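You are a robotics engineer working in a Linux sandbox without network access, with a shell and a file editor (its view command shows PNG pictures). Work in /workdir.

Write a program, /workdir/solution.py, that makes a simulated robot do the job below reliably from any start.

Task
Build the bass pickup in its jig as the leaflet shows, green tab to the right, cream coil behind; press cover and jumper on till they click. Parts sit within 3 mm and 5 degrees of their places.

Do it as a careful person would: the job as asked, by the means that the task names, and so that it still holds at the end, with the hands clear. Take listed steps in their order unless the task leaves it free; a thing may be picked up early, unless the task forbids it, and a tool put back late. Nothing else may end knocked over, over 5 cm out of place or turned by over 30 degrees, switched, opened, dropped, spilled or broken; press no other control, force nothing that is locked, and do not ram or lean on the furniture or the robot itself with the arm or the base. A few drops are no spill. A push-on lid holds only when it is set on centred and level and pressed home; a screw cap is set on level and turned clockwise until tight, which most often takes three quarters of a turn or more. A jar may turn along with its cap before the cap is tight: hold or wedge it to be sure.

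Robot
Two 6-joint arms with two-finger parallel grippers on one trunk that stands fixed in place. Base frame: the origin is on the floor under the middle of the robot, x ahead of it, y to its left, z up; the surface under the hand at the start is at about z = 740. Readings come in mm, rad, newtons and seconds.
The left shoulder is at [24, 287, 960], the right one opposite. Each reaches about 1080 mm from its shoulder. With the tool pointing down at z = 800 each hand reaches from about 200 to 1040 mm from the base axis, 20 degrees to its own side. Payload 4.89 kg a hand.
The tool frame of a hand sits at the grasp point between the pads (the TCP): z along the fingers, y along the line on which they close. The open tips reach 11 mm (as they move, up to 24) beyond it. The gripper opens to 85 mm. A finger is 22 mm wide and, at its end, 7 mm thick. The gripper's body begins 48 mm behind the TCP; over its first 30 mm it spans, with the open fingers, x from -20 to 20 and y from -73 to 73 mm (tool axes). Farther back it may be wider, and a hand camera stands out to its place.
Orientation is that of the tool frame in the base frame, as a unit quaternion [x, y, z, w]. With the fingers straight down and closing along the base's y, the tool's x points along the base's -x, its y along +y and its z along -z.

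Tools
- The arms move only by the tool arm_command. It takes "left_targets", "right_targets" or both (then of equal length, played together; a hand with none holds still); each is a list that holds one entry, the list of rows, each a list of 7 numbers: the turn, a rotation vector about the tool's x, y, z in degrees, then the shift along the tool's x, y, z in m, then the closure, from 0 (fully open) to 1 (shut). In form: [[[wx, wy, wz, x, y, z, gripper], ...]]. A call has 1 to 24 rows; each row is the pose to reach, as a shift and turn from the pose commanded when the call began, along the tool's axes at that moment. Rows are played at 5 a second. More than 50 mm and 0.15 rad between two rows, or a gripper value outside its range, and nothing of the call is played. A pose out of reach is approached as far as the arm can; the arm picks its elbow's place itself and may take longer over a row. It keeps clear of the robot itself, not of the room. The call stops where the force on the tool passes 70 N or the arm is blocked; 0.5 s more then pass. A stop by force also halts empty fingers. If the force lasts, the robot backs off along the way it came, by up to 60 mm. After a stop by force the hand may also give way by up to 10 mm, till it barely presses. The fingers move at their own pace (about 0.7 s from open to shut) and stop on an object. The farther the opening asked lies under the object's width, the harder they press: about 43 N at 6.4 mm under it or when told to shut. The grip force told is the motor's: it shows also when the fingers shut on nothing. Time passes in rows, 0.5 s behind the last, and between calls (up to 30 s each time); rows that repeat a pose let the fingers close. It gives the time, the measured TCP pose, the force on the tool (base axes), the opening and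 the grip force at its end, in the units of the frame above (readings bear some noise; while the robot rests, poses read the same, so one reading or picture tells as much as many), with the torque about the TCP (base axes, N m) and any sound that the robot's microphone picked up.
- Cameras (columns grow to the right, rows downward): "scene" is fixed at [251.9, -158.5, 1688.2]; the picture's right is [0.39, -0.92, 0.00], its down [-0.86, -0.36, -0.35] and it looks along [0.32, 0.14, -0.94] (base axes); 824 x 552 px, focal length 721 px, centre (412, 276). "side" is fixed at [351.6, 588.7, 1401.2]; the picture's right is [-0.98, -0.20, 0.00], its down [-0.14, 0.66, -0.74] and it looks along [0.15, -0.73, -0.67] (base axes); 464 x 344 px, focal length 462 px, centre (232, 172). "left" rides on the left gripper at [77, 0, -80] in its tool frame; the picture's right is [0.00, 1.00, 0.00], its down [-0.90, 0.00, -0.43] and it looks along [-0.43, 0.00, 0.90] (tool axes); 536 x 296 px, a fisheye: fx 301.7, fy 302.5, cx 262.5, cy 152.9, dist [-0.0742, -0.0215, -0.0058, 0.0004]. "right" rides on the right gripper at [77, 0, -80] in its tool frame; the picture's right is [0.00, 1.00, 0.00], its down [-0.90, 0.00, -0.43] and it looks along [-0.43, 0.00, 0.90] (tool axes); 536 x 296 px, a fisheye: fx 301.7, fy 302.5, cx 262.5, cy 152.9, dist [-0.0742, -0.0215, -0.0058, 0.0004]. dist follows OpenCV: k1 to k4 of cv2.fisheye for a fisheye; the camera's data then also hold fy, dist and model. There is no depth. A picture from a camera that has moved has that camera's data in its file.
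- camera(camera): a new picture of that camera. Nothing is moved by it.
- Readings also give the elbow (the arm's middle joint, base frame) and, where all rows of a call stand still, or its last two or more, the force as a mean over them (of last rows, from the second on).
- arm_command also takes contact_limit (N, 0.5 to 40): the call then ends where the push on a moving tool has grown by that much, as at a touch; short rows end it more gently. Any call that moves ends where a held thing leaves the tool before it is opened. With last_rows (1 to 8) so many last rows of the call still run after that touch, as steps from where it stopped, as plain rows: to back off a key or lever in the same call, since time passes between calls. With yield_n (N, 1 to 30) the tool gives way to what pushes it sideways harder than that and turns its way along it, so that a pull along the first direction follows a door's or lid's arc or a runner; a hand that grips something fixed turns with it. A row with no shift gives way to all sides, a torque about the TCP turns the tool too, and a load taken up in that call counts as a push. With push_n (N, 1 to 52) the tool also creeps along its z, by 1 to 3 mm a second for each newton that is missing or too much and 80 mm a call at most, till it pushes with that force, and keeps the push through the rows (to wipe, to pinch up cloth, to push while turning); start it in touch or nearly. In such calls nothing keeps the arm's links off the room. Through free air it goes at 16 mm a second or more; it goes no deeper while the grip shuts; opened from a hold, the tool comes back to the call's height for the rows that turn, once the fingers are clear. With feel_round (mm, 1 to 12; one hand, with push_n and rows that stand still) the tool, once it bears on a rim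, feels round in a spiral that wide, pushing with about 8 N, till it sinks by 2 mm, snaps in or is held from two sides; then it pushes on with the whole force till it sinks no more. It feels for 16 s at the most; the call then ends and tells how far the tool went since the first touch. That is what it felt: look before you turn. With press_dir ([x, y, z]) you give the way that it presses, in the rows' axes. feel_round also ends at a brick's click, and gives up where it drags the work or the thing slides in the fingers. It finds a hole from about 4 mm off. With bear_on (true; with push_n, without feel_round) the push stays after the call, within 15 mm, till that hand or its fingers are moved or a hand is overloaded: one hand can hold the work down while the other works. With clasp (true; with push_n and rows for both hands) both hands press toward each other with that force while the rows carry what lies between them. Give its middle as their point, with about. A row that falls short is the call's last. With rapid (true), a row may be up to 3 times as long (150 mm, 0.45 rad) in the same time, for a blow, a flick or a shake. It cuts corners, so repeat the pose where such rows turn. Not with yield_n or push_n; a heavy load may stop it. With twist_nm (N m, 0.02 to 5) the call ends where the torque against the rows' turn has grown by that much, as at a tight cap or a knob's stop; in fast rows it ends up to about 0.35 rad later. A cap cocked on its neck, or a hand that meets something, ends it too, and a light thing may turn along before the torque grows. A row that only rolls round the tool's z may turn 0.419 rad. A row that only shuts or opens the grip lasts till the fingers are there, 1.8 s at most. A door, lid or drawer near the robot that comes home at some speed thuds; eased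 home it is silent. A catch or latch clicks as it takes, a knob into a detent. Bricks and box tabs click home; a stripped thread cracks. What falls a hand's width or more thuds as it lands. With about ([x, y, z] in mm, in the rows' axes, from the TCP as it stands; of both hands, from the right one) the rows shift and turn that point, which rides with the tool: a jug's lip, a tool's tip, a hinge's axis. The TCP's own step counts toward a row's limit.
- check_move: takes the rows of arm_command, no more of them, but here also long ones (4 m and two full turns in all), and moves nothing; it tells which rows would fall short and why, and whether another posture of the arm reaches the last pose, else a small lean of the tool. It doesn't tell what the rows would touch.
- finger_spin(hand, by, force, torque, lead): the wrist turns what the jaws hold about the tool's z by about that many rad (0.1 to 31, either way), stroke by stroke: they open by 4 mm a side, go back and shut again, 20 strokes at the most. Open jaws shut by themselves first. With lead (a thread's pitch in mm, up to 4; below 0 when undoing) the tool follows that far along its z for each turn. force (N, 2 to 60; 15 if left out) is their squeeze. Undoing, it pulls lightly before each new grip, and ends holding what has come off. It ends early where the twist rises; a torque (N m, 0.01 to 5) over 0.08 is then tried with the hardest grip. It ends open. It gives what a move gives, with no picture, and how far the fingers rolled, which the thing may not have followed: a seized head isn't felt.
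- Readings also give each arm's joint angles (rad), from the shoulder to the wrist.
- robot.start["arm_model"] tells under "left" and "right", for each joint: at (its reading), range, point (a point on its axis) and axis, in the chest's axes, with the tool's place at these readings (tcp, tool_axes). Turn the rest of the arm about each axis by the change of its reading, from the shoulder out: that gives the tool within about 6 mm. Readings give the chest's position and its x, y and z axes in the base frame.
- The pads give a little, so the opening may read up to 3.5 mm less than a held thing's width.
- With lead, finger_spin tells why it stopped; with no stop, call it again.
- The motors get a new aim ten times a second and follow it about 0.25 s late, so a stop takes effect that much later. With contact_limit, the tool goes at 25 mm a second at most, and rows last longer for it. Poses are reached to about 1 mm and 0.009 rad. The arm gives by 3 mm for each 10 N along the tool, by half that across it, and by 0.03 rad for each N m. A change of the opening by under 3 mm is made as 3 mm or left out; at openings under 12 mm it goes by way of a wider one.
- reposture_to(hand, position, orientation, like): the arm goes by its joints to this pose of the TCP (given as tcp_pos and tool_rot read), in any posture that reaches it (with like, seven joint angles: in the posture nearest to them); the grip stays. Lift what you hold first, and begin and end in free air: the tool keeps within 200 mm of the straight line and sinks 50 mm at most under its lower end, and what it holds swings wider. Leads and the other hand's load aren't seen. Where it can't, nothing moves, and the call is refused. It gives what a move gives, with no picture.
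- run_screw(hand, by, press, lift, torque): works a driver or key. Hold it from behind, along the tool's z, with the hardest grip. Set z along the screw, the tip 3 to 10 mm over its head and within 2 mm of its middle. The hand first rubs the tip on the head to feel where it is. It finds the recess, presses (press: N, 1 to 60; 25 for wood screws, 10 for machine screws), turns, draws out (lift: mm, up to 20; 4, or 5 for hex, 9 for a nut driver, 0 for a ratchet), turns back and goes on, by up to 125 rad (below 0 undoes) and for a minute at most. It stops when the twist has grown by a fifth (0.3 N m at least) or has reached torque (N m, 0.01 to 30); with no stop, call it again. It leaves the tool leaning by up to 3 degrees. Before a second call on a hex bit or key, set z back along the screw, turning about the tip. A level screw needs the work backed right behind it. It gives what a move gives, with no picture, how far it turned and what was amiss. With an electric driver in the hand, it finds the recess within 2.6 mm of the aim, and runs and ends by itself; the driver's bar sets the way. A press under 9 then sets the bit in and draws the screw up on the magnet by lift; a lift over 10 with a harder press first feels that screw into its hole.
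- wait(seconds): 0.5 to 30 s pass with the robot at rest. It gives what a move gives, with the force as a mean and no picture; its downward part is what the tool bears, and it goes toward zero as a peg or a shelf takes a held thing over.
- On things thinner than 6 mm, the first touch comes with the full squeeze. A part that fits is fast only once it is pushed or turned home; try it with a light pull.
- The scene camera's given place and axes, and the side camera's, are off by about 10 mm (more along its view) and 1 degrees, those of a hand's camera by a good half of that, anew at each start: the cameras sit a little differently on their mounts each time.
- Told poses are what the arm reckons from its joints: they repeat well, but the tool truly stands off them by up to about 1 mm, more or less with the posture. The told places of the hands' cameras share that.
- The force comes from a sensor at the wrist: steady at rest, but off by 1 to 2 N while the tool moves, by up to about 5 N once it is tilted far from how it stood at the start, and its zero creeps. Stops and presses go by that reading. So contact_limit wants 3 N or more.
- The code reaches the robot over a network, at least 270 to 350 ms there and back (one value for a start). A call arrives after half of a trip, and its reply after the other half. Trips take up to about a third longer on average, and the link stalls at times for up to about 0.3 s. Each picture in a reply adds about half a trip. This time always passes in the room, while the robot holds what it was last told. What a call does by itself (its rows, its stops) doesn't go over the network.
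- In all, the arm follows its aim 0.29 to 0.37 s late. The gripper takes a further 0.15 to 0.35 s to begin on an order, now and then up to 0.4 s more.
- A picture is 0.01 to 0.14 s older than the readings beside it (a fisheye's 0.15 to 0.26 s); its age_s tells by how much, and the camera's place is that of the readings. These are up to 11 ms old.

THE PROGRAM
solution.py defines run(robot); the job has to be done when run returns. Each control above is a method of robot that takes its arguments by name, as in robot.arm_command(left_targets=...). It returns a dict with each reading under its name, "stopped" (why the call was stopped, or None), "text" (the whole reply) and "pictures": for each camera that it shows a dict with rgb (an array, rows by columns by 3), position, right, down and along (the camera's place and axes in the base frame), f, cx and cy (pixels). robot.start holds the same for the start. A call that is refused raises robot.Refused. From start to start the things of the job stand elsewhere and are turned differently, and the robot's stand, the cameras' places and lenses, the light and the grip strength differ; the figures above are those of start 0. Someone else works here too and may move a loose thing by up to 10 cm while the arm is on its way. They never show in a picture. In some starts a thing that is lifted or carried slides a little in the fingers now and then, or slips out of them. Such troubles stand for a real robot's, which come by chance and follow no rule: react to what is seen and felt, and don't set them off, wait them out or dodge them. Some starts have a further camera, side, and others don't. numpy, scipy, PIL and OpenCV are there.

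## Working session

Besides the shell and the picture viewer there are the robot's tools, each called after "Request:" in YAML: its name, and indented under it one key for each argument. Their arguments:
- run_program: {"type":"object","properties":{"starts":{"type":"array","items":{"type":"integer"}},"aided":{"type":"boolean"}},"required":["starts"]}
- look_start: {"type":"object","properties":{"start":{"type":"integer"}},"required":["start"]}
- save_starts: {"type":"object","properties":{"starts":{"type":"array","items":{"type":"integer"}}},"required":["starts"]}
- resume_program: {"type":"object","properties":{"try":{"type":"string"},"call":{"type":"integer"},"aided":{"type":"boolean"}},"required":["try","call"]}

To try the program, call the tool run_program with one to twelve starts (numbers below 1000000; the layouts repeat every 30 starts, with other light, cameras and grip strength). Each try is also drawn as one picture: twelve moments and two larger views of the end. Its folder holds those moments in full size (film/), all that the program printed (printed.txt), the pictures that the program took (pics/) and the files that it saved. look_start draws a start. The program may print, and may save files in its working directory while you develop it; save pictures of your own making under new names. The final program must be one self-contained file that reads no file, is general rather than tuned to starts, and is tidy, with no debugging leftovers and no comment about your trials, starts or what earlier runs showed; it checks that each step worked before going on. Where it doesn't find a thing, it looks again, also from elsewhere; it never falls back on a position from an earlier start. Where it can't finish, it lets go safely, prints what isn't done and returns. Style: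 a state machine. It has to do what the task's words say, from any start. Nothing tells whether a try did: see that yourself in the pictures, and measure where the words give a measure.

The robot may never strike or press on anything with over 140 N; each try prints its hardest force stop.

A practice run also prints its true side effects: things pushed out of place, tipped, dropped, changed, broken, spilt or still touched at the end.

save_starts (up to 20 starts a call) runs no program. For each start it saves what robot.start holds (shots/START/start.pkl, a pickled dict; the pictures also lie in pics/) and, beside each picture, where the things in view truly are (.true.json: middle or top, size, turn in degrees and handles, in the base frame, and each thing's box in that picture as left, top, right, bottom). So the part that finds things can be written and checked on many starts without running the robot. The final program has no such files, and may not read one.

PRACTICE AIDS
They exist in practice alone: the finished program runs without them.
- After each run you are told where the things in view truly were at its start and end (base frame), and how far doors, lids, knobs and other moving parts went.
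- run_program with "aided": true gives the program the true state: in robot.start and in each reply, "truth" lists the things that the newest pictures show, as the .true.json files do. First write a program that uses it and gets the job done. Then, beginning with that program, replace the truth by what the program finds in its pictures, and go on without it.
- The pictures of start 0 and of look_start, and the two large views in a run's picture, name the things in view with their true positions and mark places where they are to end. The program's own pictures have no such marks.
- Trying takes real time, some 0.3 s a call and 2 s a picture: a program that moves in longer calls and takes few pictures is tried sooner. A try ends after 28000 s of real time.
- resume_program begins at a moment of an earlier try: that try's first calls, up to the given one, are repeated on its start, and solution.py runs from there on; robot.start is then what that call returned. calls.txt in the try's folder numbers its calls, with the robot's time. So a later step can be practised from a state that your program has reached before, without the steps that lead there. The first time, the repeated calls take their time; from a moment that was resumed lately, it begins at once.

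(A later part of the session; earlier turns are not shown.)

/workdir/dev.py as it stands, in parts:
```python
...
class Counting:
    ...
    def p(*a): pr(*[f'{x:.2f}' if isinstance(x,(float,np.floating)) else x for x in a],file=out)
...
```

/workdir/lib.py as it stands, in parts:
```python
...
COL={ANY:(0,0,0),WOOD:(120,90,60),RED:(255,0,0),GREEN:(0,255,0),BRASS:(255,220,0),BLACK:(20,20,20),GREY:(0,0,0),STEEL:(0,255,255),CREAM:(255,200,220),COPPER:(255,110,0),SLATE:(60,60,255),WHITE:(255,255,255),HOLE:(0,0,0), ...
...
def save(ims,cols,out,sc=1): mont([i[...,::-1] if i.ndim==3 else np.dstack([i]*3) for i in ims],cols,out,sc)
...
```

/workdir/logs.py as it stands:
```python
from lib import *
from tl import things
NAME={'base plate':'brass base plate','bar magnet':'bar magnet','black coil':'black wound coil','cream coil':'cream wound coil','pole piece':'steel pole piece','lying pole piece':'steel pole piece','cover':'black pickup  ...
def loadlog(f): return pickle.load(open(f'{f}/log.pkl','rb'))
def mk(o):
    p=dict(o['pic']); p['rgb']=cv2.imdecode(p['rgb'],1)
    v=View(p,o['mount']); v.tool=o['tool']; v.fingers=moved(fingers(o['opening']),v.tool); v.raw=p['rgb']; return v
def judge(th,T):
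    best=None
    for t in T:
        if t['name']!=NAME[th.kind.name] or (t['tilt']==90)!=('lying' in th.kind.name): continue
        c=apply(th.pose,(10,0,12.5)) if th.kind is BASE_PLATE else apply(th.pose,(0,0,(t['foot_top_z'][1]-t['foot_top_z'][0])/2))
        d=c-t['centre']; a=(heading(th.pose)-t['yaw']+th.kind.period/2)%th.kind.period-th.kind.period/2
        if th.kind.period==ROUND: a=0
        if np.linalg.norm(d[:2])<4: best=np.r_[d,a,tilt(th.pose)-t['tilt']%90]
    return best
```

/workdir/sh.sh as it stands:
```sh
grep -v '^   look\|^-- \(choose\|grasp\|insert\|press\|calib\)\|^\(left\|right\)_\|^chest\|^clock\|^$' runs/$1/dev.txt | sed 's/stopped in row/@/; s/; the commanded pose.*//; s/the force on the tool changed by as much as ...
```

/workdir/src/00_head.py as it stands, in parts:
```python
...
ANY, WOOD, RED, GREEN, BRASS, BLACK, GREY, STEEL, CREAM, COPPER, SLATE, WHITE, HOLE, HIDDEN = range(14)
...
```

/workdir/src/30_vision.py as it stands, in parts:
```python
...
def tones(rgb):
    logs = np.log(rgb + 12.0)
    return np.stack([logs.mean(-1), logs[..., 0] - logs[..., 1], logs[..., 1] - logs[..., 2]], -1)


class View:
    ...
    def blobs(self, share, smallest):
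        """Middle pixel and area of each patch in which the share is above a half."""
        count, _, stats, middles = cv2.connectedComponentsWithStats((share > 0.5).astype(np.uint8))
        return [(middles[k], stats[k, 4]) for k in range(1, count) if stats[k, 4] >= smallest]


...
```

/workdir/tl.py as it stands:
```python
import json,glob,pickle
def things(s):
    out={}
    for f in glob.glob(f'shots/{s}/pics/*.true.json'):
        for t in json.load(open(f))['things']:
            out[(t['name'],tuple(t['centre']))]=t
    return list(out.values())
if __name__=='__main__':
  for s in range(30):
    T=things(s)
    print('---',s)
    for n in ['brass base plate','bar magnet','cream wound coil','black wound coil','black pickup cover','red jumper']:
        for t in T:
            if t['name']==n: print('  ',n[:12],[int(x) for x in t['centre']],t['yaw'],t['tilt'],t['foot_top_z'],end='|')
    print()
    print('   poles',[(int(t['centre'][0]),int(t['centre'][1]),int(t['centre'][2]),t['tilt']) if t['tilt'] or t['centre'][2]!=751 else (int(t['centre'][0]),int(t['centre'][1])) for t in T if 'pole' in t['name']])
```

Request:
run_program:
  starts: [42,53,57,58,59,55,46,30,31,32,33,36]
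  aided: true

```text
start 42: the program ran to its end; ended at 801 s after 381 calls; force stops 0; side effects: none; picture: runs/019_start42/film.png
truly, at the start (base frame, mm): brass base plate middle [557.0, 188.0, 763.0], turned -90.0 degrees; bar magnet middle [491.0, 196.0, 753.0], turned -90.0 degrees; cream wound coil middle [640.0, -179.0, 746.0], turned -90.0 degrees; black wound coil middle [553.0, -167.0, 746.0], turned -82.0 degrees; steel pole piece middle [422.0, -263.0, 751.0], turned -36.0 degrees; steel pole piece middle [398.0, 208.0, 751.0], turned 68.0 degrees; steel pole piece middle [470.0, -164.0, 751.0], turned -10.0 degrees; steel pole piece middle [508.0, 13.0, 751.0], turned 131.0 degrees; steel pole piece middle [601.0, -201.0, 751.0], turned -149.0 degrees; steel pole piece middle [607.0, -93.0, 751.0], turned 80.0 degrees; steel pole piece middle [466.0, 51.0, 751.0], turned -103.0 degrees; steel pole piece middle [678.0, -239.0, 751.0], turned -59.0 degrees; black pickup cover middle [486.0, -72.0, 750.0], turned -95.0 degrees; red jumper middle [490.0, -232.0, 746.0], turned -151.0 degrees; tuner plate middle [511.0, -338.0, 746.0], turned -94.0 degrees; tuner plate middle [623.0, -342.0, 746.0], turned -85.0 degrees
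truly, at the end (base frame, mm): brass base plate middle [585.0, 0.0, 766.0], turned -90.0 degrees; bar magnet middle [585.0, 11.0, 759.0], turned -89.0 degrees; cream wound coil middle [597.0, 11.0, 768.0], turned -90.0 degrees; black wound coil middle [574.0, 10.0, 768.0], turned -90.0 degrees; steel pole piece middle [574.0, 1.0, 768.0], turned -28.0 degrees; steel pole piece middle [597.0, 1.0, 768.0], turned 92.0 degrees; steel pole piece middle [574.0, 20.0, 768.0], turned -32.0 degrees; steel pole piece middle [596.0, 20.0, 768.0], turned 154.0 degrees; steel pole piece middle [574.0, 39.0, 768.0], turned -162.0 degrees; steel pole piece middle [574.0, -19.0, 768.0], turned 58.0 degrees; steel pole piece middle [596.0, -18.0, 768.0], turned -70.0 degrees; steel pole piece middle [596.0, 39.0, 768.0], turned -60.0 degrees; black pickup cover middle [585.0, 10.0, 767.0], turned -90.0 degrees; red jumper middle [585.0, -50.0, 765.0], turned 90.0 degrees; brass bush middle [411.0, -520.0, 757.0], turned -90.0 degrees; brass bush middle [411.0, -470.0, 757.0], turned -90.0 degrees
The pickup is built.

start 53: the program ran to its end; ended at 894 s after 432 calls; force stops 0; side effects: none; picture: runs/019_start53/film.png
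truly, at the start (base frame, mm): brass base plate middle [593.0, 171.0, 763.0], turned 87.0 degrees; bar magnet middle [541.0, 146.0, 753.0], turned -90.0 degrees; cream wound coil middle [695.0, -229.0, 746.0], turned -95.0 degrees; black wound coil middle [595.0, -216.0, 746.0], turned -114.0 degrees; steel pole piece middle [473.0, 212.0, 751.0], turned 140.0 degrees; steel pole piece middle [543.0, -97.0, 751.0], turned -156.0 degrees; steel pole piece middle [715.0, -75.0, 751.0], turned 155.0 degrees; steel pole piece middle [512.0, -174.0, 751.0], turned -34.0 degrees; steel pole piece middle [537.0, 70.0, 751.0], turned 67.0 degrees; steel pole piece middle [498.0, 61.0, 751.0], turned -20.0 degrees; steel pole piece middle [521.0, -304.0, 751.0], turned -139.0 degrees; steel pole piece middle [558.0, -8.0, 751.0], turned -137.0 degrees; black pickup cover middle [689.0, 172.0, 750.0], turned 98.0 degrees; red jumper middle [684.0, 87.0, 746.0], turned 177.0 degrees; tuner plate middle [673.0, -391.0, 746.0], turned -85.0 degrees; black paste jar middle [611.0, 323.0, 761.0], turned -90.0 degrees
truly, at the end (base frame, mm): brass base plate middle [635.0, -50.0, 766.0], turned -90.0 degrees; bar magnet middle [636.0, -40.0, 759.0], turned -90.0 degrees; cream wound coil middle [646.0, -40.0, 768.0], turned -90.0 degrees; black wound coil middle [624.0, -40.0, 768.0], turned -90.0 degrees; steel pole piece middle [646.0, -12.0, 768.0], turned 148.0 degrees; steel pole piece middle [624.0, -12.0, 768.0], turned -179.0 degrees; steel pole piece middle [624.0, -31.0, 768.0], turned 148.0 degrees; steel pole piece middle [646.0, -69.0, 768.0], turned -31.0 degrees; steel pole piece middle [646.0, -31.0, 768.0], turned 88.0 degrees; steel pole piece middle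 [646.0, -50.0, 768.0], turned 2.0 degrees; steel pole piece middle [624.0, -69.0, 768.0], turned -144.0 degrees; steel pole piece middle [625.0, -50.0, 768.0], turned -169.0 degrees; black pickup cover middle [635.0, -40.0, 767.0], turned 90.0 degrees; red jumper middle [635.0, -100.0, 765.0], turned -90.0 degrees; walnut care case middle [447.0, 474.0, 764.0], turned -90.0 degrees; brass bush middle [461.0, -520.0, 757.0], turned -90.0 degrees
Setback: the black coil is not between the fingers
Setback: the pole piece does not go onto its seat
The pickup is built.

start 57: the program ran to its end; ended at 1131 s after 613 calls; force stops 0; side effects: none; picture: runs/019_start57/film.png
truly, at the start (base frame, mm): brass base plate middle [552.0, 194.0, 763.0], turned -89.0 degrees; bar magnet middle [491.0, 196.0, 753.0], turned -90.0 degrees; cream wound coil middle [664.0, -189.0, 746.0], turned -81.0 degrees; black wound coil middle [596.0, -152.0, 746.0], turned -88.0 degrees; steel pole piece middle [570.0, -96.0, 745.0], turned 4.0 degrees; steel pole piece middle [659.0, -112.0, 751.0], turned -62.0 degrees; steel pole piece middle [475.0, -45.0, 751.0], turned -54.0 degrees; steel pole piece middle [506.0, -155.0, 751.0], turned 162.0 degrees; steel pole piece middle [352.0, -103.0, 751.0], turned -154.0 degrees; steel pole piece middle [518.0, -94.0, 751.0], turned 140.0 degrees; steel pole piece middle [379.0, -74.0, 751.0], turned 37.0 degrees; steel pole piece middle [554.0, -120.0, 751.0], turned -61.0 degrees; black pickup cover middle [640.0, 201.0, 750.0], turned -94.0 degrees; red jumper middle [440.0, -214.0, 746.0], turned -63.0 degrees; blue wax stick middle [507.0, 367.0, 771.0], turned -90.0 degrees; white polish bottle middle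 [449.0, 373.0, 788.0], turned -90.0 degrees
truly, at the end (base frame, mm): brass base plate middle [585.0, 0.0, 766.0], turned -90.0 degrees; bar magnet middle [586.0, 10.0, 759.0], turned -90.0 degrees; cream wound coil middle [597.0, 10.0, 768.0], turned -90.0 degrees; black wound coil middle [575.0, 10.0, 768.0], turned -90.0 degrees; steel pole piece middle [597.0, 1.0, 768.0], turned 0.0 degrees; steel pole piece middle [597.0, 20.0, 768.0], turned -82.0 degrees; steel pole piece middle [575.0, 20.0, 768.0], turned -92.0 degrees; steel pole piece middle [575.0, 1.0, 768.0], turned 151.0 degrees; steel pole piece middle [352.0, -103.0, 751.0], turned -154.0 degrees; steel pole piece middle [597.0, 39.0, 768.0], turned 117.0 degrees; steel pole piece middle [575.0, 39.0, 768.0], turned -3.0 degrees; steel pole piece middle [575.0, -18.0, 768.0], turned -29.0 degrees; black pickup cover middle [640.0, 201.0, 750.0], turned -94.0 degrees; red jumper middle [440.0, -214.0, 746.0], turned -63.0 degrees; brass bush middle [411.0, -520.0, 757.0], turned -90.0 degrees; brass bush middle [411.0, -470.0, 757.0], turned -90.0 degrees
Setback: the lying pole piece is not at its place
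Setback: the pole piece is not at its place
Setback: the pole piece is not at its place
Setback: the lying pole piece is not at its place
Setback: the pole piece is not at its place
Setback: the lying pole piece is not at its place
Setback: the lying pole piece is not at its place
Not done: pole piece, cover, jumper

start 58: the program ran to its end; ended at 798 s after 386 calls; force stops 0; side effects: none; picture: runs/019_start58/film.png
truly, at the start (base frame, mm): brass base plate middle [528.0, -71.0, 752.0], turned 92.0 degrees; bar magnet middle [536.0, 144.0, 753.0], turned -88.0 degrees; cream wound coil middle [709.0, -264.0, 746.0], turned -92.0 degrees; black wound coil middle [610.0, -224.0, 746.0], turned -87.0 degrees; steel pole piece middle [425.0, -78.0, 751.0], turned -171.0 degrees; steel pole piece middle [556.0, 26.0, 751.0], turned 122.0 degrees; steel pole piece middle [584.0, -15.0, 751.0], turned -37.0 degrees; steel pole piece middle [649.0, -213.0, 751.0], turned -107.0 degrees; steel pole piece middle [483.0, -231.0, 751.0], turned 64.0 degrees; steel pole piece middle [638.0, 191.0, 755.0], turned -168.0 degrees; steel pole piece middle [424.0, 162.0, 751.0], turned 123.0 degrees; steel pole piece middle [555.0, -288.0, 751.0], turned -26.0 degrees; black pickup cover middle [695.0, 141.0, 750.0], turned -83.0 degrees; red jumper middle [711.0, 34.0, 746.0], turned 66.0 degrees; white polish bottle middle [499.0, 323.0, 788.0], turned -90.0 degrees; blue wax stick middle [557.0, 317.0, 771.0], turned -90.0 degrees
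truly, at the end (base frame, mm): brass base plate middle [635.0, -50.0, 766.0], turned -90.0 degrees; bar magnet middle [635.0, -40.0, 759.0], turned -90.0 degrees; cream wound coil middle [646.0, -40.0, 768.0], turned 90.0 degrees; black wound coil middle [624.0, -40.0, 768.0], turned -90.0 degrees; steel pole piece middle [624.0, -31.0, 768.0], turned 147.0 degrees; steel pole piece middle [646.0, -68.0, 768.0], turned 149.0 degrees; steel pole piece middle [646.0, -12.0, 768.0], turned -57.0 degrees; steel pole piece middle [624.0, -50.0, 768.0], turned -114.0 degrees; steel pole piece middle [624.0, -69.0, 768.0], turned 56.0 degrees; steel pole piece middle [646.0, -50.0, 768.0], turned -148.0 degrees; steel pole piece middle [646.0, -31.0, 768.0], turned 144.0 degrees; steel pole piece middle [624.0, -12.0, 768.0], turned -33.0 degrees; black pickup cover middle [635.0, -40.0, 767.0], turned -90.0 degrees; red jumper middle [635.0, -100.0, 765.0], turned 90.0 degrees; walnut care case middle [447.0, 474.0, 764.0], turned -90.0 degrees; brass bush middle [461.0, -520.0, 757.0], turned -90.0 degrees
The pickup is built.

start 59: the program ran to its end; ended at 781 s after 378 calls; force stops 0; side effects: none; picture: runs/019_start59/film.png
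truly, at the start (base frame, mm): brass base plate middle [555.0, 348.0, 760.0], turned 91.0 degrees; bar magnet middle [486.0, 295.0, 753.0], turned -97.0 degrees; cream wound coil middle [623.0, -110.0, 746.0], turned -98.0 degrees; black wound coil middle [472.0, -65.0, 746.0], turned -120.0 degrees; steel pole piece middle [569.0, 222.0, 751.0], turned -131.0 degrees; steel pole piece middle [553.0, -77.0, 751.0], turned 104.0 degrees; steel pole piece middle [486.0, 90.0, 751.0], turned -144.0 degrees; steel pole piece middle [447.0, 76.0, 751.0], turned 107.0 degrees; steel pole piece middle [391.0, 182.0, 751.0], turned 87.0 degrees; steel pole piece middle [504.0, -164.0, 751.0], turned -154.0 degrees; steel pole piece middle [664.0, 107.0, 751.0], turned -161.0 degrees; steel pole piece middle [443.0, 196.0, 751.0], turned 155.0 degrees; black pickup cover middle [644.0, 272.0, 750.0], turned -91.0 degrees; red jumper middle [553.0, -3.0, 746.0], turned 130.0 degrees; white polish bottle middle [449.0, 473.0, 788.0], turned -90.0 degrees; blue wax stick middle [507.0, 467.0, 771.0], turned -90.0 degrees
truly, at the end (base frame, mm): brass base plate middle [585.0, 100.0, 766.0], turned -90.0 degrees; bar magnet middle [585.0, 110.0, 759.0], turned -90.0 degrees; cream wound coil middle [596.0, 111.0, 768.0], turned -90.0 degrees; black wound coil middle [574.0, 110.0, 768.0], turned -90.0 degrees; steel pole piece middle [574.0, 100.0, 768.0], turned 57.0 degrees; steel pole piece middle [574.0, 119.0, 768.0], turned 91.0 degrees; steel pole piece middle [574.0, 81.0, 768.0], turned -119.0 degrees; steel pole piece middle [596.0, 82.0, 768.0], turned 144.0 degrees; steel pole piece middle [596.0, 139.0, 768.0], turned 93.0 degrees; steel pole piece middle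 [574.0, 138.0, 768.0], turned -175.0 degrees; steel pole piece middle [596.0, 102.0, 768.0], turned -149.0 degrees; steel pole piece middle [596.0, 120.0, 768.0], turned -178.0 degrees; black pickup cover middle [585.0, 110.0, 767.0], turned -89.0 degrees; red jumper middle [585.0, 50.0, 765.0], turned -90.0 degrees; white polish bottle middle [449.0, 473.0, 788.0], turned -90.0 degrees; brass slide middle [387.0, 467.0, 769.0], turned -90.0 degrees
The pickup is built.

start 55: the program ran to its end; ended at 1031 s after 498 calls; force stops 0; side effects: none; picture: runs/019_start55/film.png
truly, at the start (base frame, mm): brass base plate middle [494.0, 148.0, 760.0], turned -87.0 degrees; bar magnet middle [589.0, 142.0, 753.0], turned -88.0 degrees; cream wound coil middle [704.0, -226.0, 746.0], turned -106.0 degrees; black wound coil middle [589.0, -200.0, 746.0], turned 110.0 degrees; steel pole piece middle [708.0, 54.0, 751.0], turned 22.0 degrees; steel pole piece middle [592.0, 66.0, 751.0], turned 176.0 degrees; steel pole piece middle [627.0, 161.0, 755.0], turned -167.0 degrees; steel pole piece middle [722.0, -109.0, 751.0], turned 22.0 degrees; steel pole piece middle [468.0, -274.0, 751.0], turned -58.0 degrees; steel pole piece middle [726.0, 81.0, 751.0], turned 114.0 degrees; steel pole piece middle [630.0, -129.0, 751.0], turned 160.0 degrees; steel pole piece middle [505.0, -142.0, 751.0], turned -115.0 degrees; black pickup cover middle [698.0, 158.0, 750.0], turned -99.0 degrees; red jumper middle [709.0, -65.0, 746.0], turned -96.0 degrees; blue wax stick middle [557.0, 317.0, 771.0], turned -90.0 degrees; black paste jar middle [611.0, 323.0, 761.0], turned -90.0 degrees
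truly, at the end (base frame, mm): brass base plate middle [635.0, -50.0, 766.0], turned -90.0 degrees; bar magnet middle [636.0, -40.0, 759.0], turned -90.0 degrees; cream wound coil middle [646.0, -40.0, 768.0], turned -90.0 degrees; black wound coil middle [625.0, -40.0, 768.0], turned 90.0 degrees; steel pole piece middle [646.0, -31.0, 768.0], turned 30.0 degrees; steel pole piece middle [646.0, -50.0, 768.0], turned -174.0 degrees; steel pole piece middle [646.0, -69.0, 768.0], turned -150.0 degrees; steel pole piece middle [625.0, -68.0, 768.0], turned -2.0 degrees; steel pole piece middle [625.0, -30.0, 768.0], turned -61.0 degrees; steel pole piece middle [646.0, -12.0, 768.0], turned -63.0 degrees; steel pole piece middle [625.0, -50.0, 768.0], turned 152.0 degrees; steel pole piece middle [625.0, -11.0, 768.0], turned 178.0 degrees; black pickup cover middle [635.0, -40.0, 767.0], turned -90.0 degrees; red jumper middle [635.0, -100.0, 765.0], turned 88.0 degrees; walnut care case middle [447.0, 474.0, 764.0], turned -90.0 degrees; brass bush middle [461.0, -520.0, 757.0], turned -90.0 degrees
Setback: the left hand did not get where it was sent (stopped in row 4 (left hand): the held thing left the to
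Setback: the lying jumper is not at its place
Detour the jumper rests on a narrow face
The pickup is built.

start 46: the program ran to its end; ended at 163 s after 102 calls; force stops 0; side effects: none; picture: runs/019_start46/film.png
truly, at the start (base frame, mm): brass base plate middle [557.0, 188.0, 763.0], turned -90.0 degrees; bar magnet middle [491.0, 196.0, 753.0], turned -90.0 degrees; cream wound coil middle [641.0, -132.0, 746.0], turned 114.0 degrees; black wound coil middle [576.0, -184.0, 746.0], turned -99.0 degrees; steel pole piece middle [378.0, 26.0, 751.0], turned -70.0 degrees; steel pole piece middle [505.0, -137.0, 751.0], turned -5.0 degrees; steel pole piece middle [649.0, 84.0, 751.0], turned -142.0 degrees; steel pole piece middle [540.0, -81.0, 751.0], turned -172.0 degrees; steel pole piece middle [450.0, -205.0, 751.0], turned -6.0 degrees; steel pole piece middle [392.0, 201.0, 751.0], turned -164.0 degrees; steel pole piece middle [494.0, 124.0, 751.0], turned -5.0 degrees; steel pole piece middle [509.0, -262.0, 751.0], turned -52.0 degrees; black pickup cover middle [644.0, 181.0, 750.0], turned 88.0 degrees; red jumper middle [626.0, -245.0, 746.0], turned 21.0 degrees; blue wax stick middle [507.0, 367.0, 771.0], turned -90.0 degrees; black paste jar middle [561.0, 373.0, 761.0], turned -90.0 degrees
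truly, at the end (base frame, mm): brass base plate middle [557.0, 188.0, 763.0], turned -90.0 degrees; bar magnet middle [491.0, 196.0, 753.0], turned -90.0 degrees; cream wound coil middle [641.0, -132.0, 746.0], turned 114.0 degrees; black wound coil middle [576.0, -184.0, 746.0], turned -99.0 degrees; steel pole piece middle [378.0, 26.0, 751.0], turned -70.0 degrees; steel pole piece middle [505.0, -137.0, 751.0], turned -5.0 degrees; steel pole piece middle [649.0, 84.0, 751.0], turned -142.0 degrees; steel pole piece middle [540.0, -81.0, 751.0], turned -172.0 degrees; steel pole piece middle [450.0, -205.0, 751.0], turned -6.0 degrees; steel pole piece middle [392.0, 201.0, 751.0], turned -164.0 degrees; steel pole piece middle [494.0, 124.0, 751.0], turned -5.0 degrees; steel pole piece middle [509.0, -262.0, 751.0], turned -52.0 degrees; black pickup cover middle [644.0, 181.0, 750.0], turned 88.0 degrees; red jumper middle [626.0, -245.0, 746.0], turned 21.0 degrees; brass bush middle [411.0, -520.0, 757.0], turned -90.0 degrees; brass bush middle [411.0, -470.0, 757.0], turned -90.0 degrees
Setback: the jig is not in view
Setback: the jig is not in view
Setback: the jig is not in view
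Setback: the jig is not in view
Setback: the jig is not in view
Setback: the jig is not in view
Setback: the jig is not in view
Not done: base plate, bar magnet, black coil, cream coil, pole piece, pole piece, pole piece, pole piece, pole

start 30: the program ran to its end; ended at 801 s after 382 calls; force stops 0; side effects: none; picture: runs/019_start30/film.png
truly, at the start (base frame, mm): brass base plate middle [445.0, 66.0, 761.0], turned -78.0 degrees; bar magnet middle [555.0, 144.0, 753.0], turned -82.0 degrees; cream wound coil middle [683.0, -227.0, 746.0], turned -74.0 degrees; black wound coil middle [630.0, -262.0, 746.0], turned -91.0 degrees; steel pole piece middle [482.0, 210.0, 751.0], turned -105.0 degrees; steel pole piece middle [577.0, -32.0, 751.0], turned -65.0 degrees; steel pole piece middle [582.0, -175.0, 751.0], turned -26.0 degrees; steel pole piece middle [661.0, -158.0, 751.0], turned -37.0 degrees; steel pole piece middle [582.0, -206.0, 751.0], turned 164.0 degrees; steel pole piece middle [540.0, 56.0, 751.0], turned -14.0 degrees; steel pole piece middle [621.0, -156.0, 751.0], turned 82.0 degrees; steel pole piece middle [544.0, -37.0, 751.0], turned 163.0 degrees; black pickup cover middle [675.0, 108.0, 750.0], turned -110.0 degrees; red jumper middle [560.0, -276.0, 746.0], turned -102.0 degrees; tuner plate middle [673.0, -391.0, 746.0], turned -85.0 degrees; tuner plate middle [561.0, -388.0, 746.0], turned -94.0 degrees
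truly, at the end (base frame, mm): brass base plate middle [635.0, -50.0, 766.0], turned -90.0 degrees; bar magnet middle [635.0, -40.0, 759.0], turned -90.0 degrees; cream wound coil middle [647.0, -40.0, 768.0], turned -90.0 degrees; black wound coil middle [625.0, -40.0, 768.0], turned -90.0 degrees; steel pole piece middle [646.0, -50.0, 768.0], turned -90.0 degrees; steel pole piece middle [647.0, -12.0, 768.0], turned -147.0 degrees; steel pole piece middle [624.0, -12.0, 768.0], turned 150.0 degrees; steel pole piece middle [625.0, -69.0, 768.0], turned -66.0 degrees; steel pole piece middle [624.0, -50.0, 768.0], turned 150.0 degrees; steel pole piece middle [647.0, -69.0, 768.0], turned 18.0 degrees; steel pole piece middle [624.0, -31.0, 768.0], turned 59.0 degrees; steel pole piece middle [647.0, -31.0, 768.0], turned 128.0 degrees; black pickup cover middle [635.0, -40.0, 767.0], turned -90.0 degrees; red jumper middle [635.0, -100.0, 765.0], turned -85.0 degrees; brass bush middle [461.0, -520.0, 757.0], turned -90.0 degrees; walnut care case middle [447.0, 474.0, 764.0], turned -90.0 degrees
The pickup is built.

start 31: the program ran to its end; ended at 794 s after 383 calls; force stops 0; side effects: none; picture: runs/019_start31/film.png
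truly, at the start (base frame, mm): brass base plate middle [431.0, 208.0, 758.0], turned 96.0 degrees; bar magnet middle [562.0, 196.0, 753.0], turned -84.0 degrees; cream wound coil middle [696.0, -120.0, 746.0], turned -104.0 degrees; black wound coil middle [569.0, -163.0, 746.0], turned -89.0 degrees; steel pole piece middle [592.0, 111.0, 751.0], turned -59.0 degrees; steel pole piece middle [553.0, 18.0, 751.0], turned 69.0 degrees; steel pole piece middle [545.0, -91.0, 751.0], turned -2.0 degrees; steel pole piece middle [534.0, 50.0, 751.0], turned 169.0 degrees; steel pole piece middle [520.0, -9.0, 751.0], turned 94.0 degrees; steel pole piece middle [525.0, 122.0, 751.0], turned 150.0 degrees; steel pole piece middle [658.0, -274.0, 751.0], turned 89.0 degrees; steel pole piece middle [423.0, 75.0, 751.0], turned 25.0 degrees; black pickup cover middle [773.0, 282.0, 750.0], turned 173.0 degrees; red jumper middle [642.0, -144.0, 746.0], turned -89.0 degrees; blue wax stick middle [557.0, 367.0, 771.0], turned -90.0 degrees; black paste jar middle [611.0, 373.0, 761.0], turned -90.0 degrees
truly, at the end (base frame, mm): brass base plate middle [635.0, 0.0, 766.0], turned -90.0 degrees; bar magnet middle [635.0, 9.0, 759.0], turned -90.0 degrees; cream wound coil middle [646.0, 10.0, 768.0], turned -90.0 degrees; black wound coil middle [624.0, 10.0, 768.0], turned -90.0 degrees; steel pole piece middle [645.0, 39.0, 768.0], turned -60.0 degrees; steel pole piece middle [646.0, -18.0, 768.0], turned 85.0 degrees; steel pole piece middle [624.0, 39.0, 768.0], turned -23.0 degrees; steel pole piece middle [646.0, 1.0, 768.0], turned -152.0 degrees; steel pole piece middle [624.0, 1.0, 768.0], turned 60.0 degrees; steel pole piece middle [624.0, -18.0, 768.0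], turned -13.0 degrees; steel pole piece middle [624.0, 19.0, 768.0], turned 90.0 degrees; steel pole piece middle [646.0, 20.0, 768.0], turned 64.0 degrees; black pickup cover middle [635.0, 10.0, 767.0], turned 91.0 degrees; red jumper middle [635.0, -50.0, 765.0], turned -90.0 degrees; walnut care case middle [447.0, 524.0, 764.0], turned -90.0 degrees; brass bush middle [461.0, -520.0, 757.0], turned -90.0 degrees
The pickup is built.

start 32: the program ran to its end; ended at 772 s after 381 calls; force stops 0; side effects: none; picture: runs/019_start32/film.png
truly, at the start (base frame, mm): brass base plate middle [542.0, 291.0, 761.0], turned -94.0 degrees; bar magnet middle [491.0, 246.0, 753.0], turned -90.0 degrees; cream wound coil middle [634.0, -119.0, 746.0], turned -77.0 degrees; black wound coil middle [531.0, -93.0, 746.0], turned -109.0 degrees; steel pole piece middle [376.0, 45.0, 751.0], turned 29.0 degrees; steel pole piece middle [373.0, 172.0, 751.0], turned 50.0 degrees; steel pole piece middle [670.0, 22.0, 751.0], turned 172.0 degrees; steel pole piece middle [661.0, 54.0, 751.0], turned 28.0 degrees; steel pole piece middle [558.0, -169.0, 751.0], turned 91.0 degrees; steel pole piece middle [459.0, -19.0, 751.0], turned -119.0 degrees; steel pole piece middle [578.0, -75.0, 751.0], turned 60.0 degrees; steel pole piece middle [550.0, 152.0, 751.0], turned -155.0 degrees; black pickup cover middle [642.0, 213.0, 750.0], turned -97.0 degrees; red jumper middle [655.0, -45.0, 746.0], turned -83.0 degrees; black paste jar middle [561.0, 423.0, 761.0], turned -90.0 degrees; blue wax stick middle [507.0, 417.0, 771.0], turned -90.0 degrees
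truly, at the end (base frame, mm): brass base plate middle [585.0, 50.0, 766.0], turned -90.0 degrees; bar magnet middle [585.0, 60.0, 759.0], turned 91.0 degrees; cream wound coil middle [596.0, 60.0, 768.0], turned -90.0 degrees; black wound coil middle [575.0, 60.0, 768.0], turned -90.0 degrees; steel pole piece middle [596.0, 88.0, 768.0], turned 61.0 degrees; steel pole piece middle [596.0, 69.0, 768.0], turned 57.0 degrees; steel pole piece middle [596.0, 31.0, 768.0], turned -148.0 degrees; steel pole piece middle [596.0, 50.0, 768.0], turned 39.0 degrees; steel pole piece middle [574.0, 88.0, 768.0], turned 78.0 degrees; steel pole piece middle [574.0, 50.0, 768.0], turned -120.0 degrees; steel pole piece middle [574.0, 69.0, 768.0], turned 43.0 degrees; steel pole piece middle [574.0, 31.0, 768.0], turned -146.0 degrees; black pickup cover middle [585.0, 60.0, 767.0], turned -90.0 degrees; red jumper middle [585.0, 0.0, 765.0], turned 90.0 degrees; white polish bottle middle [449.0, 423.0, 788.0], turned -90.0 degrees; brass bush middle [411.0, -520.0, 757.0], turned -90.0 degrees
The pickup is built.

start 33: the program ran to its end; ended at 843 s after 408 calls; force stops 0; side effects: none; picture: runs/019_start33/film.png
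truly, at the start (base frame, mm): brass base plate middle [608.0, 141.0, 763.0], turned -90.0 degrees; bar magnet middle [550.0, 150.0, 753.0], turned -98.0 degrees; cream wound coil middle [687.0, -246.0, 746.0], turned -93.0 degrees; black wound coil middle [614.0, -213.0, 746.0], turned -80.0 degrees; steel pole piece middle [490.0, -305.0, 751.0], turned -143.0 degrees; steel pole piece middle [670.0, -177.0, 751.0], turned 35.0 degrees; steel pole piece middle [533.0, -36.0, 751.0], turned 8.0 degrees; steel pole piece middle [551.0, -264.0, 751.0], turned -16.0 degrees; steel pole piece middle [562.0, -68.0, 751.0], turned -120.0 degrees; steel pole piece middle [518.0, 218.0, 751.0], turned 62.0 degrees; steel pole piece middle [423.0, -201.0, 751.0], turned 179.0 degrees; steel pole piece middle [490.0, 169.0, 751.0], turned -152.0 degrees; black pickup cover middle [805.0, 177.0, 750.0], turned -73.0 degrees; red jumper middle [551.0, -3.0, 746.0], turned 140.0 degrees; tuner plate middle [673.0, -392.0, 746.0], turned -85.0 degrees; blue wax stick middle [557.0, 317.0, 771.0], turned -90.0 degrees
truly, at the end (base frame, mm): brass base plate middle [635.0, -50.0, 766.0], turned -90.0 degrees; bar magnet middle [635.0, -41.0, 759.0], turned -90.0 degrees; cream wound coil middle [646.0, -40.0, 768.0], turned -90.0 degrees; black wound coil middle [624.0, -41.0, 768.0], turned -90.0 degrees; steel pole piece middle [624.0, -12.0, 768.0], turned -153.0 degrees; steel pole piece middle [624.0, -69.0, 768.0], turned 29.0 degrees; steel pole piece middle [646.0, -31.0, 768.0], turned -34.0 degrees; steel pole piece middle [624.0, -50.0, 768.0], turned -17.0 degrees; steel pole piece middle [646.0, -12.0, 768.0], turned -152.0 degrees; steel pole piece middle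 [646.0, -69.0, 768.0], turned 82.0 degrees; steel pole piece middle [624.0, -31.0, 768.0], turned 162.0 degrees; steel pole piece middle [646.0, -50.0, 768.0], turned -141.0 degrees; black pickup cover middle [635.0, -40.0, 767.0], turned -90.0 degrees; red jumper middle [635.0, -100.0, 765.0], turned 90.0 degrees; walnut care case middle [447.0, 474.0, 764.0], turned -90.0 degrees; brass bush middle [461.0, -520.0, 757.0], turned -90.0 degrees
Setback: the cover is not at its place
The pickup is built.

start 36: the program ran to its end; ended at 754 s after 382 calls; force stops 0; side effects: none; picture: runs/019_start36/film.png
truly, at the start (base frame, mm): brass base plate middle [560.0, 191.0, 763.0], turned -85.0 degrees; bar magnet middle [499.0, 196.0, 753.0], turned -86.0 degrees; cream wound coil middle [659.0, -102.0, 746.0], turned 72.0 degrees; black wound coil middle [566.0, -183.0, 746.0], turned 140.0 degrees; steel pole piece middle [597.0, -124.0, 751.0], turned -165.0 degrees; steel pole piece middle [669.0, 55.0, 751.0], turned 31.0 degrees; steel pole piece middle [501.0, 68.0, 751.0], turned 19.0 degrees; steel pole piece middle [544.0, -258.0, 751.0], turned 24.0 degrees; steel pole piece middle [447.0, 123.0, 751.0], turned 58.0 degrees; steel pole piece middle [470.0, -146.0, 751.0], turned -36.0 degrees; steel pole piece middle [416.0, 235.0, 751.0], turned 46.0 degrees; steel pole piece middle [376.0, 111.0, 751.0], turned -40.0 degrees; black pickup cover middle [650.0, 208.0, 750.0], turned -90.0 degrees; red jumper middle [391.0, -108.0, 746.0], turned 160.0 degrees; black paste jar middle [561.0, 373.0, 761.0], turned -90.0 degrees; tuner plate middle [623.0, -342.0, 746.0], turned -85.0 degrees
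truly, at the end (base frame, mm): brass base plate middle [585.0, 0.0, 766.0], turned -90.0 degrees; bar magnet middle [585.0, 10.0, 759.0], turned -90.0 degrees; cream wound coil middle [596.0, 9.0, 768.0], turned 90.0 degrees; black wound coil middle [574.0, 9.0, 768.0], turned 90.0 degrees; steel pole piece middle [575.0, 18.0, 768.0], turned -180.0 degrees; steel pole piece middle [596.0, -19.0, 768.0], turned 49.0 degrees; steel pole piece middle [596.0, 19.0, 768.0], turned -122.0 degrees; steel pole piece middle [575.0, -1.0, 768.0], turned 33.0 degrees; steel pole piece middle [596.0, 0.0, 768.0], turned 69.0 degrees; steel pole piece middle [574.0, 38.0, 768.0], turned -65.0 degrees; steel pole piece middle [575.0, -20.0, 768.0], turned -120.0 degrees; steel pole piece middle [596.0, 38.0, 768.0], turned 2.0 degrees; black pickup cover middle [585.0, 10.0, 767.0], turned -90.0 degrees; red jumper middle [585.0, -50.0, 765.0], turned 91.0 degrees; brass bush middle [411.0, -520.0, 757.0], turned -90.0 degrees; brass bush middle [411.0, -470.0, 757.0], turned -90.0 degrees
The pickup is built.
```

```bash
cd /workdir; cat > t28.py <<'E'
from logs import *
L=loadlog('runs/019_start46'); ims=[]
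for o in L[:2]:
    v=mk(o); ims+=[v.raw,np.clip(v.colours@np.array([COL[k] for k in range(HIDDEN+1)],np.float32),0,255).astype(np.uint8)]
    print([(p.round(),a) for p,a in v.blobs(v.colours[...,RED],10)], np.median(tones(v.rgb).reshape(-1,3),0), np.median(v.tones.reshape(-1,3),0))
save(ims,2,'v/a.png',1.3)
E
python t28.py; sh sh.sh 019_start30 | tail -22
```

```text
[(array([ 62., 151.]), np.int32(68)), (array([359., 239.]), np.int32(38)), (array([216., 243.]), np.int32(48)), (array([316., 272.]), np.int32(69))] [4.82 0.51 0.48] [4.49 0.46 0.6 ]
[(array([ 80., 211.]), np.int32(56)), (array([343., 292.]), np.int32(32)), (array([223., 293.]), np.int32(19))] [4.8  0.53 0.49] [4.47 0.48 0.61]
refine lying jumper [-0.08 -0.1  -0.05 -0.01  0.01  0.06] 0.90
refine lying jumper [ 0.4  -0.31  0.01  0.01  0.01 -0.18] 0.54
refine jumper on edge [ 1.84 -0.14 -0.01 -0.01  0.01  0.63] 0.55
refine jumper on edge [ 0.45 -0.53 -0.01  0.01  0.01 -8.76] 0.32
holes 0.41
-- tip lying jumper right call 347 t 0
tip [-0.39  0.84 -0.    0.   -0.   -0.07] 0.93
grip 15.20
-- approach jumper left call 357 t 747
refine jumper [ 0.87 -0.1  -0.24 -0.   -0.    1.24] 0.74
grip 15.20
-- line_up jumper left call 364 t 761
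_hold [-0.11 -0.    0.02  0.    0.01 -0.02] 0.85
_hold [-0.09 -0.    0.03  0.    0.01 -0.01] 0.89
stack [ 0.35  0.66 -0.01 -0.    0.    0.17] 0.83
down 1.21 [-0.4   0.1  -1.21 -0.    0.2  -0.19] [-0.4  0.4  3.2] None
touch  1.22 [ 1.  -0.9  0.8] False
push 15 0.72 [-2.4  1.8 14.2] False
   ~ heard: snap
push 25 -0.48 [-6.   4.  25.7] True
-- finish jumper left call 380 t 793
The pickup is built.
```

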